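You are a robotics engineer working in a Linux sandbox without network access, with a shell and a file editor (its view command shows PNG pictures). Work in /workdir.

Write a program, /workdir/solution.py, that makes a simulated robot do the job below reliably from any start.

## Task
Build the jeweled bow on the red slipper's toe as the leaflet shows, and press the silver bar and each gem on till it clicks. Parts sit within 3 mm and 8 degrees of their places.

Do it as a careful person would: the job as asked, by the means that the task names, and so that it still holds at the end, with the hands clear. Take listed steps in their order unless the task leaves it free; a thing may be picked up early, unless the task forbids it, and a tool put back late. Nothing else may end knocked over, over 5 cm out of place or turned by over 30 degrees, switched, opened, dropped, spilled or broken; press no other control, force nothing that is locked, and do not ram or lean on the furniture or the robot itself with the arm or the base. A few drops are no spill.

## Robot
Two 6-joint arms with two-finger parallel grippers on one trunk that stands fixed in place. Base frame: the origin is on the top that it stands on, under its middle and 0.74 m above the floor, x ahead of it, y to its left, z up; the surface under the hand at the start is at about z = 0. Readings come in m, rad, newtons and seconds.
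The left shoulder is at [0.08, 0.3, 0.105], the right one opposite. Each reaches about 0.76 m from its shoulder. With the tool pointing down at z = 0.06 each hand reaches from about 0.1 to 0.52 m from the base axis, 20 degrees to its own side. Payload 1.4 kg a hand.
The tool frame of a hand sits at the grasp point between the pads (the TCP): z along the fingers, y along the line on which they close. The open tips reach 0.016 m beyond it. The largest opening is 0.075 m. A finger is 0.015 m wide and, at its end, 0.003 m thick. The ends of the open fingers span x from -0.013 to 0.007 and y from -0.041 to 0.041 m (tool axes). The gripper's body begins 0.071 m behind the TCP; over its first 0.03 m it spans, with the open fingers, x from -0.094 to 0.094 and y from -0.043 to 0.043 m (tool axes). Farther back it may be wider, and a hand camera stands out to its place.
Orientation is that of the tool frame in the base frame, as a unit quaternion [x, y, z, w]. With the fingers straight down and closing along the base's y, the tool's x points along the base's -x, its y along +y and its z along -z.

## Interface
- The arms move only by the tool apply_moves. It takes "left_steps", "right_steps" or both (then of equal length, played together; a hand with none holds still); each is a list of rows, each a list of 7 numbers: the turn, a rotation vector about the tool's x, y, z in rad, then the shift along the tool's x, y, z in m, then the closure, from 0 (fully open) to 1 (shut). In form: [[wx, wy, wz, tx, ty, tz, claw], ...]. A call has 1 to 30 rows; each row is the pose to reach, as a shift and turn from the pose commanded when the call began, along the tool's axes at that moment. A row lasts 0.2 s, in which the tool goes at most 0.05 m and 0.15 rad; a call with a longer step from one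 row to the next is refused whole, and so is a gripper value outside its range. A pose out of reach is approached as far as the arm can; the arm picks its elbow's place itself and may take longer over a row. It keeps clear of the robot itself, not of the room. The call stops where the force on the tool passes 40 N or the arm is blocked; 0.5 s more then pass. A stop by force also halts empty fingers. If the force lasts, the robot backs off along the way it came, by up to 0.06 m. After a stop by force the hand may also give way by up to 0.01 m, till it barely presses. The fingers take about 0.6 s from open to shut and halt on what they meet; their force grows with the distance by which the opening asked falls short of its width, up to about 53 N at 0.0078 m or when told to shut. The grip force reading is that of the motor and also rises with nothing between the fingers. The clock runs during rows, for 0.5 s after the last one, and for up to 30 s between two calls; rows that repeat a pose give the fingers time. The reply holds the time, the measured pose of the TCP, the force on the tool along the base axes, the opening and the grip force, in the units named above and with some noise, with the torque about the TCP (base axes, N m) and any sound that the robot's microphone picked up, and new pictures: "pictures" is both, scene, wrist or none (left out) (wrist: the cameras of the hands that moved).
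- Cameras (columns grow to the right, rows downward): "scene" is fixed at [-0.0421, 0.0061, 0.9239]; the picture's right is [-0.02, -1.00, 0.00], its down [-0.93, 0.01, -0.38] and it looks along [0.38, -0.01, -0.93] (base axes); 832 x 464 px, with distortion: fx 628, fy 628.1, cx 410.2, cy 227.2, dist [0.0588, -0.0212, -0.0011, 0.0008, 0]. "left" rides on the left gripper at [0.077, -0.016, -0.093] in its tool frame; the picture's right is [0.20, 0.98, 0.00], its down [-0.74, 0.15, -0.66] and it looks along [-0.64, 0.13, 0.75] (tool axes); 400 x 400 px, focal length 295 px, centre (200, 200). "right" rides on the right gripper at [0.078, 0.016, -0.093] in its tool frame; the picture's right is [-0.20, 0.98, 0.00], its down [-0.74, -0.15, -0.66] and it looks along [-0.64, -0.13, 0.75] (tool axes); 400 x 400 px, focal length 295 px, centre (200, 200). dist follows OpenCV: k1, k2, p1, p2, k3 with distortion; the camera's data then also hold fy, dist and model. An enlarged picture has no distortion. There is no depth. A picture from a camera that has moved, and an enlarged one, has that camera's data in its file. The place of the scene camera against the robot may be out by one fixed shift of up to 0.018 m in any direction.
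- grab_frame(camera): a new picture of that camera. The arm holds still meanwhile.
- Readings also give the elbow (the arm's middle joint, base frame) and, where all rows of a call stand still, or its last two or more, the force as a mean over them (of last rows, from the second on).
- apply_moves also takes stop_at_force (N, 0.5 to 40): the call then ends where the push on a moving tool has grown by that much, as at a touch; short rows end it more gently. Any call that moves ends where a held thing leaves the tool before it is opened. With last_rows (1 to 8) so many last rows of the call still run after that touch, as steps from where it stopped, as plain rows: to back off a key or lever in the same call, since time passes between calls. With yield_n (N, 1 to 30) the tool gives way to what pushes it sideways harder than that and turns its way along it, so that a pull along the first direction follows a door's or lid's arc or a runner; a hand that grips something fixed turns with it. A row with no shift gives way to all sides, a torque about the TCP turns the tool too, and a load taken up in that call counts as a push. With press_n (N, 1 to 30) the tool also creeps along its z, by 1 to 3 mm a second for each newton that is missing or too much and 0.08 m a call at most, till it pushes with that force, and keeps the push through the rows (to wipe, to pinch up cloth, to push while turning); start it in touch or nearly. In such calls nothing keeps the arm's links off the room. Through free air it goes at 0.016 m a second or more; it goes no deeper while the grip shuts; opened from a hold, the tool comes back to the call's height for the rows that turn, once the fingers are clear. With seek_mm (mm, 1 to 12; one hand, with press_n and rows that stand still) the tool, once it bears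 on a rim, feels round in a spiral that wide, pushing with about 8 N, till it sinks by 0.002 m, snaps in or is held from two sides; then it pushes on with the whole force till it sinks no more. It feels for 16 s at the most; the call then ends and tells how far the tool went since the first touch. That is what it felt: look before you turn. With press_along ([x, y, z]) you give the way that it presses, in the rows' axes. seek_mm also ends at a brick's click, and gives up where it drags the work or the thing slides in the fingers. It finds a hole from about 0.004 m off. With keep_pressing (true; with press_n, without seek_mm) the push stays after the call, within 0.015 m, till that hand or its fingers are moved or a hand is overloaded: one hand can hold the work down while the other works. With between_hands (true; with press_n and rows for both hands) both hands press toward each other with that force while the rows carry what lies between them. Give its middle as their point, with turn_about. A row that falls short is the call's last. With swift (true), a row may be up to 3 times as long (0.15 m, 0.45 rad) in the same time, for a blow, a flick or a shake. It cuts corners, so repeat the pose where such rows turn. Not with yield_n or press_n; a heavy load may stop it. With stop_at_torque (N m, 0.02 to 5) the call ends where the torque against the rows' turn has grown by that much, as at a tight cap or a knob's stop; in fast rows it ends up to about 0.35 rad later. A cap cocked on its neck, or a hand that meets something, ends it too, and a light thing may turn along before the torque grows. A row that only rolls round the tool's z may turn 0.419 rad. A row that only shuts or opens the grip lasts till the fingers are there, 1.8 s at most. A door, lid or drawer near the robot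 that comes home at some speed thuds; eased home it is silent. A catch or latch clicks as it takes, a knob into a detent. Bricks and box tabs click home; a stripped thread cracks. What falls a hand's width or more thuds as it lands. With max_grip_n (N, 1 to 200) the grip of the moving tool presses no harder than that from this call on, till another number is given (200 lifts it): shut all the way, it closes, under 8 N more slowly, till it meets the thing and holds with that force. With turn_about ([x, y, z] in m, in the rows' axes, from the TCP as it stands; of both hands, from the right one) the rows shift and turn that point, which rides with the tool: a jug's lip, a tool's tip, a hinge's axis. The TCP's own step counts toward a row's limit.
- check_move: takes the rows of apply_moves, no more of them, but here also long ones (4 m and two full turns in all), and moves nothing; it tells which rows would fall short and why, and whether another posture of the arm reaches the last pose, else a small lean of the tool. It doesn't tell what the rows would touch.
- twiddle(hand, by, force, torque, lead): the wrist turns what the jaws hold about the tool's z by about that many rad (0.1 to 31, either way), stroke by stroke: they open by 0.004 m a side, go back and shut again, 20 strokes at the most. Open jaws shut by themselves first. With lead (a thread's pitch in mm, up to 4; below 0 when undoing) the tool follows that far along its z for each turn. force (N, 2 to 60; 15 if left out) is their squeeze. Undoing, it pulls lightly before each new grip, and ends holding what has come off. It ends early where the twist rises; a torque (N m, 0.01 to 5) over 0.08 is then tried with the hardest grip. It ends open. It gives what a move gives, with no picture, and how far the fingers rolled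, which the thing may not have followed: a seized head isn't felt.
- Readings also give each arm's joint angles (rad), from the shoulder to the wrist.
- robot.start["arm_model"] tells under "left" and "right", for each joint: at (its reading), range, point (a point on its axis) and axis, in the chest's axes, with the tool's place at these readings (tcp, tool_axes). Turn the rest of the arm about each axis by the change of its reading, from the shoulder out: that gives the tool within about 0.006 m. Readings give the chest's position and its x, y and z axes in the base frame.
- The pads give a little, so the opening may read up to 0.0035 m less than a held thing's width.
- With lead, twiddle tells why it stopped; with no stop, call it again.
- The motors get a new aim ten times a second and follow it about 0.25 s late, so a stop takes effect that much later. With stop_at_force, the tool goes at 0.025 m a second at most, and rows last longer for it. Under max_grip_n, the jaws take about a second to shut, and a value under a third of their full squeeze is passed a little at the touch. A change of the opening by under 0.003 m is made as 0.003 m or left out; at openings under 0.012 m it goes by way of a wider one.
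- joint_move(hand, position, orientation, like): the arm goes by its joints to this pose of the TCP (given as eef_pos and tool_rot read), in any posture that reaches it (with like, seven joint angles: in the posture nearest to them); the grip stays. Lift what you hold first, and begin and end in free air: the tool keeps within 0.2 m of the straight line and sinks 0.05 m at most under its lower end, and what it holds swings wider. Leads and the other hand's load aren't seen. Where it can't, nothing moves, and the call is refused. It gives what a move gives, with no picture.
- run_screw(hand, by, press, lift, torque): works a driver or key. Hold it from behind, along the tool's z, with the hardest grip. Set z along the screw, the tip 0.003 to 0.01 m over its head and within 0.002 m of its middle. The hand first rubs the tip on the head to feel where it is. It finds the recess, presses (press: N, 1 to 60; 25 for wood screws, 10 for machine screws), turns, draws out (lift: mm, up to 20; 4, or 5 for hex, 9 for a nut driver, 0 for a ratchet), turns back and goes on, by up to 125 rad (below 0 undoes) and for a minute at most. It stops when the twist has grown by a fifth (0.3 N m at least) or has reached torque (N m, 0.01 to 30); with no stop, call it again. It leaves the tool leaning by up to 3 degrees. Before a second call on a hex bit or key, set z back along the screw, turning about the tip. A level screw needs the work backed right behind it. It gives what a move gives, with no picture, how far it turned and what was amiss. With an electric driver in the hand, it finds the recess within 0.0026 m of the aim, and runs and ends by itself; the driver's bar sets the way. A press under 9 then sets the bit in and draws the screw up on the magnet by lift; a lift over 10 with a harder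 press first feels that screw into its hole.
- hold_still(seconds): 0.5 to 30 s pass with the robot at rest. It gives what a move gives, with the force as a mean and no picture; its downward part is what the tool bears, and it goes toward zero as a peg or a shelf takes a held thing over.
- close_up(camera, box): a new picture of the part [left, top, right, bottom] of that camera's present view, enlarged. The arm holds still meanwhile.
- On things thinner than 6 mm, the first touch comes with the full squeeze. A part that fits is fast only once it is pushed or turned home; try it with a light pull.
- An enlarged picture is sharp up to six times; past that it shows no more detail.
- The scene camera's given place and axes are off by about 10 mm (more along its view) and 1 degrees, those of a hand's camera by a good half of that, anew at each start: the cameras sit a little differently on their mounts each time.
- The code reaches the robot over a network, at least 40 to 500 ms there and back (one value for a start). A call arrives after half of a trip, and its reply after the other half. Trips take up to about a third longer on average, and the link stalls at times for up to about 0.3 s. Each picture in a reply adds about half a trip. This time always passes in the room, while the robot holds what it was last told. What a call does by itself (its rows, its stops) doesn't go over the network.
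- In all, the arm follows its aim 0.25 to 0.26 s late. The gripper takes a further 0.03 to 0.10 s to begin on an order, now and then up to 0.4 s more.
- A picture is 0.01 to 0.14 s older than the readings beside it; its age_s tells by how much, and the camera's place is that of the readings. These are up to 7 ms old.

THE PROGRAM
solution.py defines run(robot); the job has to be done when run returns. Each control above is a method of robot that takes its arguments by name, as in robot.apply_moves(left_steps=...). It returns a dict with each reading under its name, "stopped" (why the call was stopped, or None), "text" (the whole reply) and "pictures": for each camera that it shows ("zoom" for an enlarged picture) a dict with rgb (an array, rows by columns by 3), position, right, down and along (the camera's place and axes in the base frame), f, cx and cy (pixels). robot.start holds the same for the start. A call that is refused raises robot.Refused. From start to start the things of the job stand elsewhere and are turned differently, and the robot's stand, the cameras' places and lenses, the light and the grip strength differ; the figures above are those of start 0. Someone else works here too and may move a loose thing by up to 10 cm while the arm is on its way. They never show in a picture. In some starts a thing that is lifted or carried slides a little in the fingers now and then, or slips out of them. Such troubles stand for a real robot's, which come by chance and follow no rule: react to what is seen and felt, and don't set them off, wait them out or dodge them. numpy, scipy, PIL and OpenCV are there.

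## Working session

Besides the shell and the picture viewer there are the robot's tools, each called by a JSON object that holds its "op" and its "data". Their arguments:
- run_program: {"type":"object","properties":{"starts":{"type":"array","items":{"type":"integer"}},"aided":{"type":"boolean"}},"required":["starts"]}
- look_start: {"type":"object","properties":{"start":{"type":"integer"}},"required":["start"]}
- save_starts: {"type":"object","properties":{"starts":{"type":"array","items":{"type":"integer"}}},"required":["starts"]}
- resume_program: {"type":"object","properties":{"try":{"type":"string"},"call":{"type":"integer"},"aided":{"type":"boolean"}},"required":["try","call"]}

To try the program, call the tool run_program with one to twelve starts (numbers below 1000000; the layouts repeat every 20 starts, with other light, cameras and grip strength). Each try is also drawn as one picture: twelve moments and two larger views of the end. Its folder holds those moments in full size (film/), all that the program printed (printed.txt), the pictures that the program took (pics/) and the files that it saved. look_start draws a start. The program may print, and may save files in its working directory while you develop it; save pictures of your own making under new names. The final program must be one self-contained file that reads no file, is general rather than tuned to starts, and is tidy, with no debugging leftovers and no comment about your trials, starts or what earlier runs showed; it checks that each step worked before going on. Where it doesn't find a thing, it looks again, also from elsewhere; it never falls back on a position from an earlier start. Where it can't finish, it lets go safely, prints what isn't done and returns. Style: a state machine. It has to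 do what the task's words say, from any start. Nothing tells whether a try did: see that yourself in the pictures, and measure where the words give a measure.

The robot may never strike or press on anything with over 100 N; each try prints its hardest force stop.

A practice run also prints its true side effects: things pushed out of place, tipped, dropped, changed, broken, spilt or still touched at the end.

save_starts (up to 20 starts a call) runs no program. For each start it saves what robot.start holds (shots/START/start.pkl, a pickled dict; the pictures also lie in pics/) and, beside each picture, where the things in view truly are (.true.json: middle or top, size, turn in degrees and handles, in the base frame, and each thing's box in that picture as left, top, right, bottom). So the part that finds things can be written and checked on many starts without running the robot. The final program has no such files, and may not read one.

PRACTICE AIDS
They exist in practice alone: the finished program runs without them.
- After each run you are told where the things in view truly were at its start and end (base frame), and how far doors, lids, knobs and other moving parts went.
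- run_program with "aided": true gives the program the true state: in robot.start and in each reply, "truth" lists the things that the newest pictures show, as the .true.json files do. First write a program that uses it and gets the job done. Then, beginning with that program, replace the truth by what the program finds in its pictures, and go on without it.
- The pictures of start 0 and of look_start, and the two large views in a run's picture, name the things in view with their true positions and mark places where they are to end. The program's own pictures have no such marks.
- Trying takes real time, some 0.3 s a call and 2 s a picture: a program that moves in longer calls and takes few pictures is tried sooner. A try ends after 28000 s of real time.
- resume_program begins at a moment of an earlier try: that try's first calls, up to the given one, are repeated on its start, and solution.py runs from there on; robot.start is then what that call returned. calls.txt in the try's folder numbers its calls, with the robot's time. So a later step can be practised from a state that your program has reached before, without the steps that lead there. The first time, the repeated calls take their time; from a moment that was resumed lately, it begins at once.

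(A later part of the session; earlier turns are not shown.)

```bash
cd /workdir && cat src/j_job.py
```

```text
# ---------------------------------------------------------------- the job

# Where a part is tried on its pins, from where they seem to be: a honeycomb, from the middle outward.
SPOTS = sorted(grid(range(-2, 3), range(-2, 3)) @ [[0, 1.3 * MM, 0], [1.13 * MM, 0.65 * MM, 0]],
               key=lambda d: np.hypot(1.2 * d[0], d[1]))[:15]
ATTEMPTS = 3
SETBACKS = 10


class Job:
    """The state machine. Each state is a method that returns the next state."""

    def __init__(self, robot):
        self.robot, self.world, self.arms = robot, World(), []
        self.step = self.setbacks = self.attempt = self.spot = 0
        self.thing = self.plan = self.origin = self.scene = None
        self.lookouts, self.blanks = None, []

    def run(self):
        state = self.survey
        while state:
            try:
                state = state()
            except (Trouble, self.robot.Refused) as trouble:
                print(f"Setback: {trouble}")
                self.setbacks += 1
                state = self.recover if self.setbacks <= SETBACKS else self.finish
        for kind, _, _ in STEPS[self.step:]:
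            print(f"Not done: the {kind.name} is not fitted")

    # ----- looking about

    def overview(self, corners=None):
        """A picture of the scene camera: all of it, or the part that shows these points."""
        size = self.robot.start["pictures"]["scene"]["rgb"].shape[1::-1]
        box = [0, 0, *size]
        if corners is not None:
            uv = np.clip(self.scene.project(carry(self.scene.board, corners)), 0, size)
            box = [int(v) for v in (*uv.min(0), *uv.max(0))]
        view = View(self.robot.close_up(camera="scene", box=box)["pictures"]["zoom"])
        if corners is not None:
            view.set_white(self.scene.white)
        return view

    def notice(self, view, T, hand=(), searching=False):
        """Takes note of the loose things in a picture that are lost or only roughly known."""
        for kind in dict.fromkeys(kind for kind, _, _ in STEPS):
            vague = [t for t in self.world.things
                     if t.kind is kind and not t.seated and (t.T is None or kind.gem and not t.sure)]
            for P in spot(view, T, self.world, kind, vague, searching, hand) if vague else []:
                X = carry(P, kind.shape.middle)
                near = [t for t in vague if t.T is not None and np.linalg.norm(t.middle() - X) < 0.025]
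                lost = [t for t in vague if t.T is None and not self.blank(X)]
                for thing in (near + lost)[:1]:
                    thing.guess(P)
                    vague.remove(thing)

    def blank(self, X):
        return any(np.linalg.norm((X - spot)[:2]) < 0.012 for spot in self.blanks)

    def use(self, arm):
        """Gets the other arm out of the way; an arm that is used for the first time finds its bearings."""
        arm.other.park()
        if arm.ready:
            return
        arm.find_fingers()
        side, seen, last = np.sign(arm.foot()[1]), 0, None
        for x, y in [(-0.06, 0.1), (-0.04, -0.1), (-0.06, 0.2), (0.04, 0.22), (-0.1, 0.26), (0.04, 0.1)]:
            X = np.array([x, y * side, 0.015])
            found = vantage(arm, X, 0.26, last) if seen < 2 else None
            if found:
                seen += arm.look(arm.travel(found[1], 0.05, pictures="wrist")).located
                last = unit(X - arm.camera()[:3, 3])
        if not seen:
            raise Trouble(f"the {arm.side} camera does not show the board")
        arm.ready = True

    def watch(self, X, distance, unlike=None, thing=None):
        """Brings the handier camera to the point X and takes a picture."""
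        found = {arm: vantage(arm, X, distance, unlike, thing) for arm in self.arms}
        cost = {arm: v[0] + 6 * np.linalg.norm(X - arm.foot()) + 2 * (not arm.ready) for arm, v in found.items() if v}
        if not cost:
            raise Trouble("no camera gets near enough")
        arm = min(cost, key=cost.get)
        self.use(arm)
        pose = (vantage(arm, X, distance, unlike, thing) or found[arm])[1]
        return arm, arm.look(arm.travel(pose, 0.05, pictures="wrist"), [thing])

    def size_up(self, arm, view):
        """Measures the thing whose turn it is; tells whether it is in view."""
        found = (see_gem if self.thing.kind.gem else see_part)(arm, view, self.thing)
        self.thing.sure = found
        if found:
            self.notice(view, inv(arm.camera()), arm.hand())
        return found

    def find_grip(self, arm, near):
        """Measures how the held thing sits, allowing more if it seems to have slid."""
        fit = see_held(arm, near, (0.7, 2, 0.7), (1.0, 0.3, 0.7))
        if fit.share < 0.75:
            slid = see_held(arm, near, (1.5, 8, 1.5), (3, 0.4, 3))
            fit = slid if slid.share > fit.share + 0.15 else fit
        if fit.share < 0.4:
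            raise Trouble(f"the {arm.held.kind.name} is not in the hand as it should be")
        if arm.held.kind.turns > 4:
            self.plan.turn = self.plan.turn @ flat(0, 0, 0, yaw_of(inv(arm.grip) @ fit.T))
        arm.grip = fit.T

    def find_stack(self, arm, near):
        """Measures where the slipper stands; tells whether enough of it is in view."""
        top = crown(self.world)
        bows = [t for t in self.world.things if t.seated and t.kind in (LARGE_BOW, SMALL_BOW) and t not in top]
        for things, turn, shift, merit in ((top, 0.8, 1.5, 0.6), (top + bows, 0.8, 1.5, 0.5), (top + bows, 3, 5, 0.5)):
            fit = see_stack(arm, near, things, turn, shift)
            if fit.merit > merit:
                self.world.move_stack(fit.T)
                return True
        return False

    def stack_picture(self, arm, view):
        X = grid([-0.03, 0.015], [-0.05, 0.05], [0, 0.025]) * (1 if crown(self.world) else 0.5)
        return arm.close_up(view, carry(inv(arm.camera()) @ self.world.plate, X), 1.1)

    def goal(self, above):
        """The hand's pose that puts the held thing so far above its seat."""
        return lifted(self.world.seat(self.step) @ self.plan.turn @ inv(self.plan.arm.grip), above)

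    def offset(self):
        """Where the held thing is, from its seat."""
        return (self.plan.arm.pose() @ self.plan.arm.grip - self.world.seat(self.step))[:3, 3]

    def way(self):
        """The direction to press in: down, and inward near the bar's ends so that the slipper stays upright."""
        return unit(self.world.plate[:3, :3] @ [0, -STEPS[self.step][1] / 250, -1])

    # ----- states

    def survey(self):
        """Finds the board, the leaflet and the gems, and draws the arms back."""
        world, view = self.world, self.overview()
        fit = find_board(view, [(BOARD, np.eye(4))] + world.stack() + world.loose())
        if fit.share < 0.4:
            raise Trouble("the board is not in view")
        self.scene, view.board, board = view, fit.T, view.pose @ fit.T
        world.base = inv(flat(*board[:2, 3], 0, yaw_of(board)))
        world.leaflet = find_leaflet(view, fit.T, world.fixed() + world.stack() + world.loose()).T
        left, right = self.arms = [Arm(self.robot, side, world) for side in ("left", "right")]
        left.other, right.other = right, left
        for arm in self.arms:
            arm.white = view.white
            arm.go(arm.sweep([arm.aimed(), arm.rest]))
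        self.notice(self.overview(grid([-0.2, 0.2], [-0.36, 0.36], [0])), self.scene.board)
        return self.inspect

    def inspect(self):
        """Measures where the slipper stands."""
        last = None
        for _ in range(3):
            arm, view = self.watch(self.world.plate[:3, 3], 0.17, last)
            if self.find_stack(arm, self.stack_picture(arm, view)):
                return self.choose
            last = unit(self.world.plate[:3, 3] - arm.camera()[:3, 3])
        raise Trouble("the slipper is not in view")

    def choose(self):
        if self.step == len(STEPS):
            return self.finish
        kind = STEPS[self.step][0]
        known = [t for t in self.world.things if t.kind is kind and not t.seated and t.T is not None]
        if not known:
            return self.search
        self.thing = self.thing if self.thing in known else known[0]
        return self.think if self.thing.sure or not (kind.gem or self.setbacks) else self.locate

    def search(self):
        """Takes one more picture in search of a lost part: first from above, then by the hands' cameras."""
        if self.lookouts is None:
            spots = grid([-0.17, -0.06, 0.06], np.arange(-0.36, 0.37, 0.12), [0.012])
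            last = np.zeros(3) if self.origin is None else self.origin[:3, 3]
            self.lookouts = list(spots[np.argsort(-np.linalg.norm(spots - last, axis=1))])
            for arm in self.arms:
                arm.park()
            self.notice(self.overview(grid([-0.26, 0.2], [-0.44, 0.44], [0])), self.scene.board, searching=True)
        elif self.lookouts:
            X = self.lookouts.pop()
            if any(vantage(arm, X, 0.24) for arm in self.arms):
                arm, view = self.watch(X, 0.24)
                self.notice(view, inv(arm.camera()), arm.hand(), searching=True)
        else:
            print(f"The {STEPS[self.step][0].name} is nowhere to be seen")
            return self.finish
        return self.choose

    def locate(self):
        """Measures the part from near by; if it does not plainly lie level, from more than one side."""
        thing, last, found = self.thing, None, False
        self.origin, distance, thing.sights = thing.T, 0.17 if thing.kind.gem else 0.2, []
        for _ in range(3):
            if not any(vantage(arm, thing.middle(), distance) for arm in self.arms):
                break
            arm, view = self.watch(thing.middle(), distance, last, thing)
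            before, second, last = thing.T, last is not None, unit(thing.middle() - arm.camera()[:3, 3])
            inside = self.world.in_slipper(thing)
            if not self.size_up(arm, view):
                thing.T = before
            found |= thing.sure
            if self.world.in_slipper(thing) and not inside:
                last = None
            elif thing.sure and (inside or thing.plain and (second or thing.level)) or second and not found:
                break
        if not found:
            self.blanks.append(thing.middle())
            thing.guess(None)
            return self.choose
        self.lookouts, self.blanks, thing.sure = None, [], True
        return self.think

    def think(self):
        self.plan = plan_move(self.world, self.arms, self.thing, self.world.seat(self.step))
        self.use(self.plan.arm)
        return self.approach

    def approach(self):
        """Goes over the part and makes sure that it still lies as planned."""
        thing, arm, grasp, before = self.thing, self.plan.arm, self.plan.grasp, self.thing.T
        thing.tried.append((arm.side, before @ grasp.T))
        view = arm.look(arm.travel(backed(before @ grasp.T, HOVER), grasp.opening, pictures="wrist"), [thing])
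        if not (thing.sure and (hidden(arm, thing) > 0.55 or self.world.in_slipper(thing)) or self.size_up(arm, view)):
            thing.T = before
            raise Trouble(f"the {thing.kind.name} is not where it was")
        thing.T = min((thing.T @ turn for turn in thing.kind.symmetries), key=lambda T: apart(before, T)[1])
        moved, turned = apart(before @ grasp.T, thing.T @ grasp.T)
        if (moved > 0.005 or turned > 17 * DEG or self.plan.rest is None and not thing.level
                or not arm.allowed(lifted(thing.T @ grasp.T, -0.001))):
            self.setbacks += 0.5
            return self.think if self.setbacks <= SETBACKS else self.finish
        return self.pick

    def pick(self):
        thing, arm, grasp = self.thing, self.plan.arm, self.plan.grasp
        goal, deeper = thing.T @ grasp.T, 0.0
        for _ in range(3):
            arm.settle(backed(goal, 0.012))
            if arm.pose()[2, 3] > goal[2, 3] + 0.021:
                raise Trouble(f"something is in the way over the {thing.kind.name}")
            arm.settle(lifted(goal, -deeper), touching=True)
            miss = np.abs(arm.pose() - goal)[:3, 3].max()
            deeper = np.clip(deeper + 0.7 * (arm.pose() - goal)[2, 3], 0, 0.004)
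            if miss < (0.0012 if thing.kind.gem else 0.002):
                break
        if miss > 0.0045:
            raise Trouble(f"the fingers do not get round the {thing.kind.name}")
        arm.set_fingers(0)
        if abs(arm.width + 0.0013 - grasp.width) > 0.0025:
            raise Trouble(f"the hand did not get the {thing.kind.name}")
        slip = unstep(inv(arm.pose()) @ goal) * [0, 1, 0, 1, 0, 1]
        arm.held, arm.grip, self.origin, self.attempt = thing, step(slip) @ inv(grasp.T), thing.T, 0
        thing.guess(None)
        if self.plan.rest is None:
            arm.line(lifted(goal, HOVER))
            return self.bring
        arm.withdraw()
        return self.set_down

    def set_down(self):
        """Puts the held part down, to take it anew."""
        thing, arm, rest = self.thing, self.plan.arm, self.plan.rest
        view = arm.look(arm.travel(lifted(rest @ inv(arm.grip), HOVER), pictures="wrist"))
        fit = see_held(arm, framed(arm, view, thing), (1, 4, 1), (1.5, 0.3, 1.5))
        goal, arm.grip = rest @ inv(arm.grip), fit.T if fit.share > 0.5 else arm.grip
        lowest = lambda T: carry(T, thing.shape.points)[:, 2].min()
        arm.settle(lifted(goal, lowest(rest) - lowest(goal @ arm.grip) - 0.001), touching=True)
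        arm.set_fingers(self.plan.grasp.opening)
        thing.guess(arm.pose() @ arm.grip)
        arm.held = None
        arm.line(backed(goal, HOVER))
        self.setbacks += 0.5
        return self.locate if self.setbacks <= SETBACKS else self.finish

    def bring(self):
        self.plan.arm.travel(self.goal(self.thing.kind.depth + 0.022))
        return self.align

    def align(self):
        """Measures part and seat in one view."""
        thing, arm, kind = self.thing, self.plan.arm, self.thing.kind
        view = arm.look(arm.settle(self.goal(kind.depth + 0.007), pictures="wrist"))
        near = framed(arm, view, thing)
        self.find_grip(arm, near)
        if kind.clicks:
            self.find_stack(arm, self.stack_picture(arm, view) if kind.gem else near)
        self.spot = 0
        return self.insert

    def insert(self):
        """Feels for the socket, or at one spot after another for the pins, with a light touch."""
        arm, kind = self.plan.arm, self.thing.kind
        if self.spot == (2 if kind.gem else len(SPOTS)):
            return self.retry
        aside, arm.sound = SPOTS[0 if kind.gem else self.spot], None
        self.spot += 1
        for _ in range(2):
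            arm.settle(shifted(self.goal(kind.depth + 0.002), aside))
            if np.linalg.norm((self.offset() - aside)[:2]) < 0.001:
                break
        arm.feel(shifted(self.goal(kind.depth), aside), arm.grip[:3, 3])
        sunk = kind.depth - self.offset()[2]
        if sunk < -0.003:
            return self.retry
        return self.press if kind.clicks else self.lower if sunk > 0.0015 else self.insert

    def lower(self):
        """Slides the part down the pins, if it has found them."""
        aside = self.offset() * [0.6, 0.6, 0]
        self.plan.arm.settle(shifted(self.goal(-0.001), aside), touching=True)
        if self.offset()[2] > 0.004:
            return self.insert
        self.world.move_stack(shifted(self.world.plate, aside))
        return self.release

    def press(self):
        arm, kind = self.plan.arm, self.thing.kind
        arm.press(arm.grip[:3, 3], self.way(), kind.pushes)
        if arm.clicked():
            return self.release
        return self.examine if kind.gem or arm.sound else self.insert

    def examine(self):
        """Looks whether a part that has not stayed clicked is in its seat, so that it may be let go and tamped."""
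        arm = self.plan.arm
        view = arm.look()
        self.find_grip(arm, framed(arm, view, self.thing))
        self.find_stack(arm, self.stack_picture(arm, view))
        upright = tilt_of(arm.pose() @ arm.grip) < 7 * DEG
        if upright and np.linalg.norm(self.offset()[:2]) < 0.0018 and self.offset()[2] < 0.003:
            return self.release
        return self.insert

    def retry(self):
        arm, kind = self.plan.arm, self.thing.kind
        arm.line(lifted(arm.pose(), kind.depth + 0.012 - self.offset()[2]), pace=0.004)
        self.attempt += 1
        if self.attempt == ATTEMPTS:
            raise Trouble(f"the {kind.name} does not go into its seat")
        return self.align

    def release(self):
        thing, arm = self.thing, self.plan.arm
        arm.set_fingers(self.plan.grasp.width + 0.008)
        thing.T, arm.held = self.world.seat(self.step) @ self.plan.turn, None
        arm.line(lifted(arm.pose(), thing.kind.depth + 0.022))
        return self.advance if arm.clicked() else self.check

    def check(self):
        """Looks whether a part that was let go without a click lies in its seat."""
        thing, arm, seat = self.thing, self.plan.arm, self.thing.T
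        view = arm.look(arm.settle(lifted(arm.pose(), 0.003), opening=0.06, pictures="wrist"))
        near = self.stack_picture(arm, view)
        if thing.kind.clicks:
            thing.T = lifted(seat, 0.001)
            self.find_stack(arm, near)
            fit = see_thing(arm, near, thing, 2, (1, 1, 0.5))
            if fit.merit > 0.4 and np.linalg.norm((fit.T - self.world.seat(self.step))[:2, 3]) < 0.002:
                return self.tamp
        else:
            thing.seated = True
            thing.seated = self.find_stack(arm, near)
            if thing.seated:
                return self.advance
        thing.guess(lifted(seat, thing.kind.depth / 2))
        raise Trouble(f"the {thing.kind.name} does not lie in its seat")

    def tamp(self):
        """Presses a part that lies in its seat from above, with the shut fingertips."""
        thing, arm = self.thing, self.plan.arm
        goal, tip = tamping(arm, thing, self.world.seat(self.step))
        arm.look(arm.travel(lifted(goal, 0.02), 0, pictures="wrist"))
        arm.settle(lifted(goal, 0.006))
        arm.settle(lifted(goal, -0.001), pace=0.002, touching=True)
        arm.press(tip, self.way(), BAR.pushes)
        arm.line(lifted(goal, 0.025))
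        if not arm.clicked():
            raise Trouble(f"the {thing.kind.name} does not click")
        return self.advance

    def advance(self):
        self.thing.T, self.thing.seated = self.world.seat(self.step) @ self.plan.turn, True
        self.step, self.setbacks, self.thing = self.step + 1, 0, None
        return self.choose

    def recover(self):
        """Gets the hands clear after a setback, and has the part put down or looked for anew."""
        if not self.arms:
            return self.survey
        thing, world = self.thing, self.world
        for arm in self.arms:
            if arm.held:
                arm.set_fingers(0)
            if arm.held and arm.width < self.plan.grasp.width / 2:
                T = arm.pose() @ arm.grip
                thing.guess(flat(*T[:2, 3], world.floor(T[:3, 3], T[2, 3] + 0.01, world.scene())[0], yaw_of(T)))
                arm.held = None
                if self.plan.rest is None and np.linalg.norm(self.offset()[:2]) < 0.004:
                    thing.T, arm.sound = world.seat(self.step) @ self.plan.turn, None
                    arm.line(lifted(arm.pose(), thing.kind.depth + 0.022 - self.offset()[2]))
                    return self.check
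            elif not arm.held and arm.width > 0.004 > arm.opening:
                arm.set_fingers(min(arm.width + 0.01, OPENING))
            arm.get_clear()
            if arm.held:
                back = Plan(0, arm, self.plan.grasp, rest=self.origin)
                self.plan = plan_shift(world, thing, {arm: [(0, back.grasp)]}, [arm]) or back
                return self.set_down
        if thing:
            thing.sure = False
        return self.choose

    def finish(self):
        """Puts down anything still held and draws the hands back."""
        for arm in self.arms:
            for action in (self.let_go, Arm.get_clear, Arm.park):
                try:
                    action(arm)
                except (Trouble, self.robot.Refused) as trouble:
                    print(f"Setback: {trouble}")

    def let_go(self, arm):
        """Puts a held part back where it was taken, or else on what is under it."""
        if arm.held:
            try:
                self.plan.rest = self.origin
                self.set_down()
            finally:
                if arm.held:
                    arm.play(list(arm.straight(lifted(arm.pose(), -arm.clearance([arm.q])[0]), 0.003, 1)))
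                    arm.set_fingers(arm.width + 0.01)
                    arm.held = None


def run(robot):
    Job(robot).run()
```

```bash
cd /workdir && cat src/h_see.py
```

```text
# ---------------------------------------------------------------- measuring the parts

def colouring(view, paint):
    """For each pixel, how strongly it has the paint's colour: plainly from 1 on."""
    r, g, b = np.moveaxis(view.features(1.0)[..., :3], 2, 0)
    return {"red": (r - np.maximum(g, b)) / 0.33, "green": (g - np.maximum(r, b)) / 0.14,
            "blue": (b - np.maximum(r, g)) / 0.12, "gold": (g - b) / 0.27 * (np.abs(r - g - 0.11) < 0.11)}[paint]


def cover(view, scene, grow):
    """The pixels that these things, in the camera's frame, cover when grown by some metres."""
    mask = np.zeros(view.rgb.shape[:2], np.uint8)
    for shape, T in scene:
        for corners in shape.corners:
            C = carry(T, corners)
            pairs = (C[:, None] + np.linspace(0, 1, 9)[:, None, None, None] * (C - C[:, None])).reshape(-1, 3)
            C = C if C[:, 2].min() > 0.02 else pairs[pairs[:, 2] > 0.02]
            if len(C):
                uv = view.project(C)[:, None] + COMPASS[::4] * (view.f * grow / C[:, 2, None, None])
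                hull = cv2.convexHull(np.clip(uv, -2e4, 2e4).reshape(-1, 2).astype(np.int32))
                cv2.fillConvexPoly(mask, hull, 1)
    return mask > 0


def strangers(view, T, world, paint, without=(), grow=0.003):
    """The pixels of a colour that no known thing explains; the board's frame is at T."""
    explained = cover(view, [(SLIPPER, T @ world.plate)] * (paint == "red"), grow)
    for thing in sorted(world.things, key=lambda t: t.seated):
        if thing.T is not None and thing not in without:
            if thing.kind.paint == paint:
                explained |= cover(view, [(thing.shape, T @ thing.T)], grow)
            elif thing.seated:
                explained &= ~cover(view, [(thing.shape, T @ thing.T)], 0)
    drawings = [(LEAFLET, T @ world.leaflet @ flat(0.014, y, 0.02)) for y in (-0.2, 0, 0.2)]
    return (colouring(view, paint) > 1) & ~explained & ~cover(view, drawings, 0)


def patches(mask):
    count, labels = cv2.connectedComponents(cv2.morphologyEx(mask.astype(np.uint8), cv2.MORPH_OPEN,
                                                             np.ones((2, 2), np.uint8)))
    found = np.argwhere(labels)
    order = labels[tuple(found.T)]
    return [found[order == k, ::-1].astype(float) for k in range(1, count)]


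def spot(view, T, world, kind, without=(), anywhere=False, hand=()):
    """Poses in which things of a kind seem to lie, but for the known ones; the likeliest first. Unless
    they may be anywhere, the slipper is passed over."""
    if kind is BAR:
        return spot_bar(view, T, world, without, hand)
    ground, stack = ([(shape, T @ P) for shape, P in scene] for scene in (world.fixed(), world.stack()))
    found = []
    for uv in patches(strangers(view, T, world, kind.paint, without)):
        ray = view.rays(uv.mean(0))
        low, high = (cast(scene, ray[None])[0][0] for scene in (ground, stack))
        down = -(ray @ T[:3, 2])
        if np.isfinite(low) and down > 0.05:
            depth = min(low, high) - 0.006 / down
            X = carry(inv(T), ray * depth)
            size = len(uv) * (depth / view.f) ** 2 / kind.area
            ahead, aside, _ = carry(inv(world.leaflet), X)
            within = abs(X[0]) < 0.32 and abs(X[1]) < 0.5 and (ahead < 0.002 or abs(aside) > 0.23)
            if (0.25 if kind.gem else 0.13) < size < 3 and within and (anywhere or low < high):
                found.append((abs(np.log(size)) + (high < low), frame(None, X - kind.shape.middle)))
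    return [P for _, P in sorted(found, key=lambda item: item[0])]


def spot_bar(view, T, world, without, hand):
    """Level poses in which the bar fits what is colourless but not plain; the likeliest first."""
    xs, ys, near = (np.arange(-r, r + MM, 2 * MM) for r in (0.26, 0.44, 0.06))
    spots = grid(xs, ys, [0.02]).reshape(len(xs), len(ys), 3)
    X = carry(T, spots)
    uv = view.project(X)
    known = cover(view, [(shape, T @ P) for shape, P in world.scene(without)[2:]] + list(hand), 0.004)
    clear = view.holds(uv, 2) & (X[..., 2] > 0.05) & (X[..., 2] < view.f * 2 * MM) & (sample(np.float32(known), uv) == 0)
    features = sample(view.features(0.7), uv)
    plain = cv2.medianBlur(np.uint8(np.clip(features[..., 3] - 4, 0, 2.8) * 90), 31) / 90 + 4
    edges = np.hypot(*np.gradient(features[..., 3])) / 0.08 + np.abs(features[..., 3] - plain) / 0.5
    sign = np.float32(np.minimum(edges, 1) * (np.ptp(features[..., :3], axis=2) < 0.1) * clear)
    yaws, scores = np.arange(0, 180, 5) * DEG, []
    for yaw in yaws:
        gap = BAR.shape.distance(grid(near, near, [0.0048]) @ rot(UP * yaw)).reshape(len(near), -1)
        inside, around = gap < 0.001, (gap > 0.004) & (gap < 0.01)
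        scores.append(cv2.filter2D(sign, -1, inside / inside.sum() - around / around.sum()))
    score, yaw, found = np.max(scores, 0), yaws[np.argmax(scores, 0)], []
    while len(found) < 3 and score.max() > 0.3:
        best = np.unravel_index(score.argmax(), score.shape)
        found.append(frame(rot(UP * yaw[best]), spots[best] - UP * 0.004))
        score[np.linalg.norm(spots - spots[best], axis=2) < 0.04] = 0
    return found


class Blot:
    """The colour of a flat part in a picture, in which the board's frame is at T. Each pixel votes for or
    against the part being there, and less so where glare or something else may hide it."""

    def __init__(self, view, T, world, thing, hand):
        self.view, self.T, self.shape = view, T, thing.shape
        X, own, self.size = carry(T, thing.middle()), np.zeros(view.rgb.shape[:2], np.uint8), 300
        for uv in patches(strangers(view, T, world, thing.kind.paint, [thing], 0.0015) & ~cover(view, hand, 0)):
            if np.linalg.norm(uv - view.project(X), axis=1).min() < 0.06 * view.f / X[2]:
                own[tuple(uv[:, ::-1].astype(int).T)] = 1
                self.size = max(self.size, len(uv))
        votes = np.clip((colouring(view, thing.kind.paint) - 0.6) / 0.4, -1, 1)
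        votes = np.where(votes > 0, votes * cv2.dilate(own, np.ones((3, 3))), votes * (view.rgb.max(2) < 250))
        votes *= np.where(cover(view, [(shape, T @ P) for shape, P in world.stack()], 0) & (votes < 0), 0.6, 1)
        votes = np.float32(votes * ~cover(view, hand, 0.001))
        self.votes = {n: cv2.resize(votes, None, fx=1 / n, fy=1 / n, interpolation=cv2.INTER_AREA) for n in (1, 2, 4)}

    def count(self, poses, coarse):
        """The votes that the part gathers in each pose."""
        C, votes = self.T @ poses, self.votes[coarse]
        pieces = [self.view.project(X @ C[:, :3, :3].transpose(0, 2, 1) + C[:, None, :3, 3]) for X in self.shape.corners]
        pieces = [np.int32(np.clip((uv + 0.5) / coarse - 0.5, -999, 999) * 16) for uv in pieces]
        counts = []
        for outlines in zip(*pieces):
            mask = np.zeros_like(votes)
            for uv in outlines:
                cv2.fillConvexPoly(mask, cv2.convexHull(uv), 1, shift=4)
            counts.append(np.sum(mask * votes))
        return np.array(counts) * coarse ** 2


def match(blots, poses, coarse=1):
    """How well a flat part covers its colour in each pose: about 1 at best."""
    return np.sum([blot.count(poses, coarse) for blot in blots], 0) / sum(blot.size for blot in blots)


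def part_pose(thing, blots):
    """The pose, at any tilt, in which a flat part covers its colour best in these pictures, and how well.
    It is found by many climbs from random poses."""
    rng, middle = np.random.default_rng(0), thing.shape.middle
    toward = unit(inv(blots[-1].T)[:3, 3] - thing.middle())
    R = Rotation.from_quat(rng.standard_normal((4000, 4))).as_matrix()
    X = thing.middle() + rng.normal(0, 0.008, (4000, 3)) + np.outer(rng.normal(0, 0.015, 4000), toward)
    R[:200], X[0] = thing.T[:3, :3], thing.middle()
    score = match(blots, frames(R, X - R @ middle), 4)
    for climbers, trials, coarse, strides in ((100, 15, 4, (16, 14, 12, 10, 8, 6)), (12, 40, 2, (8, 6, 5, 4, 3, 3)),
                                              (1, 80, 1, (4, 3, 2, 2, 1, 1, 0.5))):
        best = np.argsort(-score)[:climbers]
        R, X = R[best], X[best]
        for stride in strides:
            x = rng.normal(0, stride, (climbers, trials, 7)) * np.linspace(0, 1, trials)[:, None]
            R = rot(x[..., :3].reshape(-1, 3) * DEG) @ np.repeat(R, trials, 0)
            X = (X[:, None] + (0.4 * x[..., 3:6] + x[..., 6:] * toward) * MM).reshape(-1, 3)
            score = match(blots, frames(R, X - R @ middle), coarse)
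            best = score.reshape(climbers, trials).argmax(1) + trials * np.arange(climbers)
            R, X, score = R[best], X[best], score[best]
    R = R[0] if R[0, 2, 2] > 0 else R[0] * [1, -1, -1]
    return frame(R, X[0] - R @ middle), score[0]


class Sight:
    """A gem's patch `uv` in a picture, in which the board's frame is at T: how far it reaches in each
    direction, and points on the edges between its facets with their normals."""

    def __init__(self, view, T, uv, scale):
        self.view, self.T, self.scale, self.reach = view, T, scale, (uv @ COMPASS.T).max(0)
        inside = cv2.fillConvexPoly(np.zeros(view.rgb.shape[:2], np.uint8), cv2.convexHull(uv.astype(np.int32)), 1)
        inside = cv2.distanceTransform(inside, cv2.DIST_L2, 3) > 0.6 * scale
        dy, dx = np.gradient(view.features(0.16 * scale)[..., 3])
        grain = np.median(np.hypot(dx, dy)[inside]) + 1e-5
        edges = cv2.Canny(*(np.int16(np.clip(20 * d / grain, -2e4, 2e4)) for d in (dx, dy)), 80, 140, L2gradient=True)
        rows, columns = np.nonzero((edges > 0) & inside)
        some = np.random.default_rng(0).permutation(len(rows))[:120]
        self.points = np.c_[columns, rows][some].astype(float)
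        self.normals = unit(np.c_[dx[rows, columns], dy[rows, columns]][some])

    def outline_misses(self, shape, middle, turns):
        """For each turn of the shape about its middle: the shift in mm that fits it best to the patch,
        and how far off it is then. Facets that are seen aslant lose their colour."""
        corners_of = np.abs(shape.planes[:, :3] @ shape.points.T + shape.planes[:, 3:]) < 1e-6
        shown = (unit(inv(self.T)[:3, 3] - middle) @ turns @ shape.planes[:, :3].T > 0.28) @ corners_of
        uv = self.view.project(carry(self.T, middle + (shape.points - shape.middle) @ turns.transpose(0, 2, 1)))
        misses = (self.reach - (uv @ COMPASS.T - 1e3 * ~shown[..., None]).max(1)) / self.scale
        free = np.c_[COMPASS, np.ones(len(COMPASS))]
        shifts = misses @ np.linalg.pinv(free).T
        return shifts[:, :2], np.log1p(((misses - shifts @ free.T) / 0.35) ** 2).mean(1)

    def facet_misses(self, shape, middle, turns, shifts):
        """For each turn and shift, the share of the edges in the picture that the shape lacks."""
        ends = self.view.project(carry(self.T, middle + np.einsum("tij,eaj->teai", turns, shape.ends - shape.middle)))
        facing = np.einsum("ti,efi->tef", unit(inv(self.T)[:3, 3] - middle) @ turns, shape.faces).min(2) > 0
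        run = (ends[:, :, 1] - ends[:, :, 0]) / self.scale
        along, half = unit(run), np.linalg.norm(run, axis=2)[..., None] / 2
        centre, points = ends.mean(2) / self.scale + shifts[:, None], self.points.T / self.scale
        aside, beyond = (np.abs(d @ points - np.sum(d * centre, 2)[..., None]) for d in (along[..., ::-1] * [1, -1], along))
        gaps = aside ** 2 + np.maximum(beyond - half, 0) ** 2 + (1.2 * along @ self.normals.T) ** 2
        gaps = np.where(facing[..., None], gaps, 9).min(1)
        return np.sum(gaps / (gaps + 0.35 ** 2), 1) / (len(self.points) + 10)


def gem_sight(view, T, world, gem):
    """The sight of a gem that lies near its supposed place, or None."""
    X = carry(T, gem.middle())
    scale = MM * view.f / X[2]
    mask = strangers(view, T, world, gem.kind.paint, [gem], grow=0.001).astype(np.uint8)
    disc = lambda mm: cv2.getStructuringElement(cv2.MORPH_ELLIPSE, (2 * int(mm * scale / 2) + 1,) * 2)
    mask = cv2.morphologyEx(cv2.morphologyEx(mask, cv2.MORPH_OPEN, disc(0.5)), cv2.MORPH_CLOSE, disc(3))
    area = gem.kind.area * (scale / MM) ** 2
    found = [uv for uv in patches(mask) if 0.5 < len(uv) / area < 1.9 and view.holds(uv, 2).all()]
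    if found:
        return Sight(view, T, min(found, key=lambda uv: np.linalg.norm(uv.mean(0) - view.project(X))), scale)


def gem_turns(kind):
    """Ways in which a gem may be turned, their tilts in degrees, and how unlikely each is to last."""
    period, facets = 360 / kind.turns, np.arange(0, 90, 10) if kind is RED_GEM else [0, 15]
    angles = [grid([0], [0, 180], np.arange(0, period, 2.5)), grid(np.arange(0, 360, 3), [90], [period / 2 % 45])]
    angles += [grid(np.linspace(0, 360, int(44 * np.sin(t * DEG)) + 1, endpoint=False), [t], facets)
               for t in np.arange(7.5, 180, 7.5)]
    unlikely = 0.1 * np.repeat(np.arange(len(angles)) > 1, [len(a) for a in angles])
    angles = np.vstack(angles)
    return Rotation.from_euler("ZYZ", angles, degrees=True).as_matrix(), angles[:, 1], unlikely


def gem_pose(world, gem, sights):
    """The pose that fits the sights of a gem best, how badly (about 0.3 for a good fit), and by how much
    it leads any other tilt."""
    shape, middle, scene = gem.shape, gem.middle(), world.scene([gem])
    turns, tilts, cost = gem_turns(gem.kind)
    for _ in range(2):
        shifts, misses = zip(*(sight.outline_misses(shape, middle, turns) for sight in sights))
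        rough = cost + 0.6 * np.mean(misses, 0)
        keep = np.concatenate([np.flatnonzero(tilts == t)[np.argsort(rough[tilts == t])[:12 if t % 90 else 30]]
                               for t in np.unique(tilts)])
        turns, tilts, cost, shifts = turns[keep], tilts[keep], cost[keep], np.array(shifts)[:, keep]
        total = rough[keep] + np.mean([s.facet_misses(shape, middle, turns, d) for s, d in zip(sights, shifts)], 0)
        best = total.argmin()
        X = middle + (shape.points - shape.middle) @ turns[best].T
        foot = X[X[:, 2] < X[:, 2].min() + 0.0012].mean(0)
        rows, pulls = [0.2 * UP], [0.2 * (world.floor(foot, middle[2] + 0.012, scene)[0] - X[:, 2].min())]
        for sight, shift in zip(sights, shifts[:, best]):
            X = carry(sight.T, middle)
            rows += list(np.c_[np.eye(2), -X[:2] / X[2]] @ sight.T[:3, :3])
            pulls += list(shift * MM)
        middle = middle + np.linalg.lstsq(np.array(rows), np.array(pulls), rcond=None)[0]
    lead = total[np.abs(tilts - tilts[best]) > 25].min() - total[best]
    return frame(turns[best], middle - turns[best] @ shape.middle), total[best], lead


def rest_on_floor(world, gem):
    """Sets a gem that lies flat on one of its faces exactly on the floor; tells whether it does."""
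    X = carry(gem.T, gem.shape.points)
    floor = world.floor(X[X[:, 2] < X[:, 2].min() + 0.0012], X[:, 2].max(), world.scene([gem]))
    gap = X[:, 2].min() - floor.max()
    level = abs(wrap(tilt_of(gem.T), np.pi / 2)) < 2 * DEG and abs(gap) < 0.0022
    if level or -0.003 < gap < 0:
        gem.T = shifted(gem.T, -UP * gap)
    return level


def about(point, turn, shift, axes=np.eye(4)):
    """A prior whose turns are about `point` and whose directions are those of `axes`, both given
    in the frame of the thing."""
    return adjoint(frame(axes[:3, :3], point)) @ spread(turn, shift)


def framed(arm, view, thing):
    """An enlarged picture of a thing."""
    T = inv(arm.mount) @ arm.grip if thing is arm.held else inv(arm.camera()) @ thing.T
    return arm.close_up(view, carry(T, thing.shape.points), 2.2 if thing.kind.gem else 1.25)


def see_thing(arm, near, thing, turn, shift):
    """Measures a thing that lies about where it is thought to; the errors allowed are along the
    board's axes. Returns the fit, in the board's frame."""
    camera = arm.camera()
    prior = about(thing.shape.middle, turn, shift, inv(thing.T))
    fit = measure([near], inv(camera) @ thing.T, prior, [(thing.shape, np.eye(4))], arm.around([thing]))
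    fit.T = camera @ fit.T
    return fit


def hunt_bar(arm, view, bar):
    """The pose, level or tilted, in which the bar's outline matches the picture best."""
    fits, middle = [], frame(None, bar.shape.middle)
    for T in [bar.T] + spot_bar(view, inv(arm.camera()), arm.world, [bar], arm.hand()):
        for tilt in np.array([(0, 0, 0), (22, 0, 0), (-22, 0, 0), (0, 22, 0), (0, -22, 0)]) * DEG:
            bar.T = T @ middle @ frame(rot(tilt), UP * 0.01 * tilt.any()) @ inv(middle)
            fits.append(see_thing(arm, view, bar, (9, 9, 7), 6))
            if fits[-1].merit > 0.8:
                return fits[-1].T
    return max(fits, key=lambda fit: fit.merit).T


def hunt_part(arm, view, thing):
    """The pose in which a coloured flat part matches this picture and those before, unless it has moved."""
    T = inv(arm.camera())
    spots = spot(view, T, arm.world, thing.kind, [thing], True)
    if spots and not (thing.sights and thing.plain):
        thing.T = shifted(thing.T, carry(spots[0], thing.shape.middle) - thing.middle())
    thing.sights = thing.sights[-2:] + [Blot(view, T, arm.world, thing, arm.hand())]
    pose, score = part_pose(thing, thing.sights)
    if score < 0.7 and len(thing.sights) > 1:
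        alone = part_pose(thing, thing.sights[-1:])
        if alone[1] > score + 0.25:
            pose, thing.sights = alone[0], thing.sights[-1:]
    return pose


def see_part(arm, view, thing):
    """Measures a loose flat part wherever it lies in the picture; tells whether it was found."""
    near, before = framed(arm, view, thing), thing.T
    if thing.level:
        fit = see_thing(arm, near, thing, (0.1, 0.1, 2), (2, 2, 0.1))
        if fit.merit > 0.6:
            thing.T, thing.plain = fit.T, True
            thing.level = arm.world.support(thing)[1]
            return True
    thing.T = (hunt_bar if thing.kind is BAR else hunt_part)(arm, view, thing)
    near = near if apart(before, thing.T)[0] < 0.008 else framed(arm, view, thing)
    fits = [Fit(thing.T), see_thing(arm, near, thing, 4, 2)]
    height, steady = arm.world.support(thing)
    if steady and tilt_of(fits[1].T) < 12 * DEG:
        thing.T = flat(*fits[1].T[:2, 3], height, yaw_of(fits[1].T))
        fits.append(see_thing(arm, near, thing, (0.1, 0.1, 2), (3, 3, 0.1)))
    merits = [fit.merit for fit in fits]
    if thing.kind is not BAR:
        merits = match(thing.sights, np.array([fit.T for fit in fits])) - 0.15
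    best = np.argmax(merits + np.array([0, 0.05, 0.1][:len(fits)]))
    thing.T, thing.level, thing.plain = fits[best].T, best == 2 and fits[2].merit > 0.45, merits[best] > 0.6
    return merits[best] > 0.45


def hidden(arm, thing):
    """The share of a thing that other things hide from the hand's camera."""
    X = carry(thing.T, thing.shape.points)
    X = carry(inv(arm.camera()), X[X[:, 2] > X[:, 2].min() + 0.002])
    return (cast(arm.around([thing]), unit(X))[0] < np.linalg.norm(X, axis=1) - 0.002).mean()


def line_of_sight(T, X):
    """Points that look like X to a camera in which the board's frame is at T, a little above and below X."""
    ray = X - inv(T)[:3, 3]
    return X + np.outer(np.linspace(-0.015, 0.015, 21), ray / ray[2])


def follow_gem(world, gem, T, X):
    """Takes a gem to X, where it seems to lie, or to where this line of sight crosses the last one.
    Tells whether it could as well lie at another height, as it may by the board's edge."""
    line = line_of_sight(T, X)
    if not gem.sights:
        gem.guess(shifted(gem.T, X - gem.middle()))
    elif cdist(line, [gem.middle()]).min() > 0.0055:
        gaps = cdist(line, line_of_sight(gem.sights[-1].T, gem.middle())).min(1)
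        if gaps.min() < 0.003:
            gem.T = shifted(gem.T, line[gaps.argmin()] - gem.middle())
        else:
            gem.guess(shifted(gem.T, X - gem.middle()))
    lying = np.abs(line[:, 2] - world.floor(line) - 0.0065) < 0.002
    return np.any(np.abs(line[lying, 2] - X[2]) > 0.008)


def see_gem(arm, view, gem):
    """Measures a loose gem wherever it lies in the picture; tells whether it was found. On the insole it
    runs into its mirror image, so only its place is taken."""
    world, T = arm.world, inv(arm.camera())
    places = [carry(P, gem.shape.middle) for P in spot(view, T, world, gem.kind, [gem], True)]
    if not places:
        return False
    doubtful = follow_gem(world, gem, T, min(places, key=lambda X: np.linalg.norm(X - gem.middle())))
    if world.in_slipper(gem):
        gem.T = flat(*(gem.middle() - gem.shape.middle))
        return True
    near, miss = framed(arm, view, gem), np.inf
    sight = None if gem.sure and hidden(arm, gem) else gem_sight(near, T, world, gem)
    if sight:
        gem.sights = gem.sights[-1:] + [sight]
        gem.T, miss, lead = gem_pose(world, gem, gem.sights)
        if miss > 0.6 and len(gem.sights) > 1:
            alone = gem_pose(world, gem, [sight])
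            if alone[1] < miss - 0.15:
                gem.sights, (gem.T, miss, lead) = [sight], alone
        gem.plain = miss < 0.6 and lead > 0.15 and (len(gem.sights) > 1 or not doubtful)
    gem.level = rest_on_floor(world, gem)
    tip, sink = (0.1, 0.1) if gem.level else (3, 0.7)
    fit = see_thing(arm, near, gem, (tip, tip, 3), (1, 1, sink))
    if fit.share > 0.55:
        gem.T = fit.T
    return fit.share > 0.55 or miss < 0.8


def see_held(arm, near, turn, shift):
    """Measures how the held thing sits in the hand; the errors allowed are along the tool's axes."""
    thing, T = arm.held, inv(arm.mount) @ arm.grip
    prior = about(carry(inv(arm.grip), [0, 0, TIP - 0.003]), turn, shift, inv(arm.grip))
    if thing.kind.turns > 4:
        prior = np.c_[prior, [0, 0, 8 * DEG, 0, 0, 0]]
    fit = measure([near], T, prior, [(thing.shape, np.eye(4))], arm.around()[:-1])
    fit.T = arm.mount @ fit.T
    return fit


def crown(world):
    """The uppermost things on the slipper that are fast to one another."""
    seated = [t for t in world.things if t.seated]
    return [t for t in seated if t.kind.clicks] or seated[-1:]


def see_stack(arm, near, top, turn, shift):
    """Measures where the slipper stands by these things on it. Returns the plate's fit."""
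    world, camera = arm.world, arm.camera()
    parts = [(t.shape, inv(world.plate) @ t.T) for t in top] or [(SLIPPER, np.eye(4))]
    others = [(shape, T) for shape, T in arm.around(top) if top or shape is not SLIPPER]
    droop, edge = 7 * any(t.kind is RIBBON for t in top), frame(None, (-0.0108, 0, 0))
    T = inv(camera) @ world.plate @ edge @ step([0, -droop * DEG, 0, 0, 0, 0]) @ inv(edge)
    fit = measure([near], T, about(edge[:3, 3], (0.1, 0.1 + droop / 2, turn), (shift, shift, 0.1)), parts, others)
    plate = camera @ fit.T
    fit.T = flat(*carry(plate, UP * 0.0025)[:2], world.plate[2, 3], yaw_of(plate))
    return fit
```

```bash
cd /workdir && cat dev/t29.py dev/t30.py dev/r30.sh dev/t31.py; ls runs | tail -30
```

```text
# first board estimate against truth over all logged runs
import sys; sys.path.insert(0,'/workdir/dev')
from replay import *
G=load(hook=False); globals().update({k:v for k,v in G.items() if not k.startswith('__')})
import io
np.set_printoptions(precision=1,suppress=True,linewidth=200)
B={0:(.36,.01),1:(.36,.16),3:(.26,.31),8:(.26,.31),4:(.36,.31),17:(.36,.31),5:(.31,.21),6:(.31,.06),9:(.36,.26),14:(.36,.26),16:(.26,.26),18:(.31,.16)}
B.update({k:(.36,.21) for k in (2,7,10,13,19)}); B.update({k:(.31,.31) for k in (11,12,15)})
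seen=set()
for d in sorted(glob.glob('/workdir/runs/02[1-9]_start*'),key=lambda d:(int(d.split('start')[1])%20,d)):
    s=int(d.split('start')[1])
    if s in seen or not os.path.exists(d+'/log.pkl'): continue
    L=pickle.load(open(d+'/log.pkl','rb'))
    if not L or 'pictures' not in L[0]: continue
    seen.add(s); p=L[0]['pictures']['zoom']; p=dict(p,rgb=np.array(Image.open(io.BytesIO(p['rgb'])))); v=View(p); w=World()
    fit=find_board(v,[(BOARD,np.eye(4))]+w.stack()+w.loose()); b=v.pose@fit.T; t=np.array([*B[s%20],0])
    print(s,s%20,'dist %.2f'%np.linalg.norm(v.pose[:3,3]-t),'err',(b[:3,3]-t)*1e3,'rot',rotvec(b[:3,:3])/DEG,'share %.2f %d'%(fit.share,fit.points),flush=True)
# scene finder on saved starts
import sys; sys.path.insert(0,'/workdir/dev')
from replay import *
G=load(hook=False); globals().update({k:v for k,v in G.items() if not k.startswith('__')})
np.set_printoptions(precision=1,suppress=True,linewidth=200)
B={0:(.36,.01),1:(.36,.16),3:(.26,.31),8:(.26,.31),4:(.36,.31),17:(.36,.31),5:(.31,.21),6:(.31,.06),9:(.36,.26),14:(.36,.26),16:(.26,.26),18:(.31,.16)}
B.update({k:(.36,.21) for k in (2,7,10,13,19)}); B.update({k:(.31,.31) for k in (11,12,15)})
def start(s): return pickle.load(open('/workdir/shots/%d/start.pkl'%s,'rb'))
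def undist(p):
    K=np.array([[p['f'],0,p['cx']-.5],[0,p.get('fy',p['f']),p['cy']-.5],[0,0,1]]); K2=K.copy(); K2[1,1]=p['f']
    return dict(p,rgb=cv2.undistort(np.asarray(p['rgb'],np.uint8),K,np.array(p['dist']),None,K2)) if 'dist' in p else p
LEAF={}
for d in glob.glob('/workdir/shots/*/pics/*.true.json'):
    j=json.load(open(d)); j=j if isinstance(j,list) else j.get('things',[])
    for t in j:
        if 'leaflet' in t['name']: s=int(d.split('/')[3])%20; LEAF[s]=flat(t['centre'][0]-B[s][0],t['centre'][1]-B[s][1],0,(t['yaw']+90)*DEG)@flat(-.0965,0)
if __name__=='__main__':
  for s in range(int(sys.argv[1]),int(sys.argv[2])):
    p=start(s)['pictures']['scene']; v=View(undist(p)); w=World()
    fit=find_board(v,[(BOARD,np.eye(4))]+w.stack()+w.loose()); b=v.pose@fit.T; t=np.array([*B[s%20],0])
    lf=find_leaflet(v,fit.T,w.fixed()+w.stack()+w.loose()); le=unstep(inv(LEAF[s%20])@lf.T) if s%20 in LEAF else np.zeros(6)
    d=v.pose[:3,3]-t; e=(b[:3,3]-t)*1e3
    print(s,'d %.2f el %2.0f az %4.0f px/cm %.1f'%(np.linalg.norm(d),np.arcsin(unit(d)[2])/DEG,np.arctan2(d[1],d[0])/DEG,v.f/np.linalg.norm(d)/100),'err',e.round().astype(int),'yaw %.1f'%(yaw_of(b)/DEG),'sh %.2f %d'%(fit.share,fit.points),'leaf',(le[3:5]*1e3).round().astype(int),'%.0f'%(le[2]/DEG),p.get('model'),'BAD' if np.abs(e).max()>40 or fit.share<.65 or abs(le[3])>.012 or abs(le[4])>.06 else '',flush=True)
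OMP_NUM_THREADS=1 python3 dev/$1 1000 1060 > /tmp/a.txt 2>&1 &
OMP_NUM_THREADS=1 python3 dev/$1 1060 1120 > /tmp/b.txt 2>&1; wait; cat /tmp/a.txt /tmp/b.txt > /tmp/c.txt
# coarse search with the hand camera on logged first looks
import sys; sys.path.insert(0,'/workdir/dev')
from replay import *
G=load(hook=True); globals().update({k:v for k,v in G.items() if not k.startswith('__')})
np.set_printoptions(precision=1,suppress=True,linewidth=200)
BY={v:k for k,v in NAMES.items()}; SHP={n:o for o in [INSOLE,BOARD,TABLE,SLIPPER,LEAFLET,PALM,*FINGERS]+[k.shape for k in (RIBBON,LARGE_BOW,SMALL_BOW,BAR,RED_GEM,GREEN_GEM,BLUE_GEM)] for n in [NAMES[id(o)]]}
rng=np.random.default_rng(0); E=[]
for d in sorted(glob.glob('/workdir/runs/02[678]_start*')):
    if '419' in d: continue
    M=pickle.load(open(d+'/meas.pkl','rb')); n={'left':0,'right':0}; L=pickle.load(open(d+'/log.pkl','rb'))
    import io
    p=L[0]['pictures']['zoom']; sv=View(dict(p,rgb=np.array(Image.open(io.BytesIO(p['rgb']))))); w=World(); find_board(sv,[(BOARD,np.eye(4))]+w.stack()+w.loose())
    for l in open(d+'/trace.txt'):
        m=re.match(r'   look o(\d+) (\w+) ([\d.]+) (\d+)',l)
        if not m or n[m[2]]>=2: continue
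        n[m[2]]+=1
        if float(m[3])<.56: continue
        e=M[int(m[1])]; x=e['views'][0]
        v=View(dict(rgb=x['rgb'],f=x['f'],cx=x['centre'][0]+.5,cy=x['centre'][1]+.5,right=[1,0,0],down=[0,1,0],along=[0,0,1],position=[0,0,0])); v.set_white(sv.white if sys.argv[1]=="s" else x["white"]); sys.argv[1]=="g" and guess_white(v)
        w=World(); w.plate=e['plate']; w.leaflet=e['leaflet']
        for t,(T,sure,seated) in zip(w.things,e['things']): t.T,t.seated=T,seated
        hand=[(SHP[a],T) for a,T in e['others'] if a in('F0','F1','PALM')]
        off=rng.uniform(-.12,.12,2); T=step(np.r_[rng.normal(0,2*DEG,3),rng.normal(0,.004,3)])@e['out']@flat(*off)
        t0=time.time()
        P=best_place(v,T,landmarks(w.scene()[:-1],150),grid(*[np.arange(-0.2,0.2,0.008)]*2,[0]),cover(v,hand,0.003))
        X=carry(inv(e['out']),v.rays([200,120])*.26); miss=np.linalg.norm(v.project(carry(T@P,X))-[200,120]); E.append(miss)
        if miss>16: print(d[-12:],m[1],m[2],n[m[2]],'px %.0f'%miss,(P[:2,3]+off)*1e3,'%.2fs'%(time.time()-t0))
print(len(E),np.percentile(E,[50,75,90,95,100]))
025_start218
025_start219
026_start218
026_start301
026_start313
026_start315
027_start400
027_start402
027_start403
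027_start404
027_start405
027_start406
027_start407
027_start408
027_start409
027_start410
027_start411
027_start412
028_start400
028_start401
028_start402
028_start406
028_start410
028_start413
028_start414
028_start415
028_start416
028_start417
028_start418
028_start419
```

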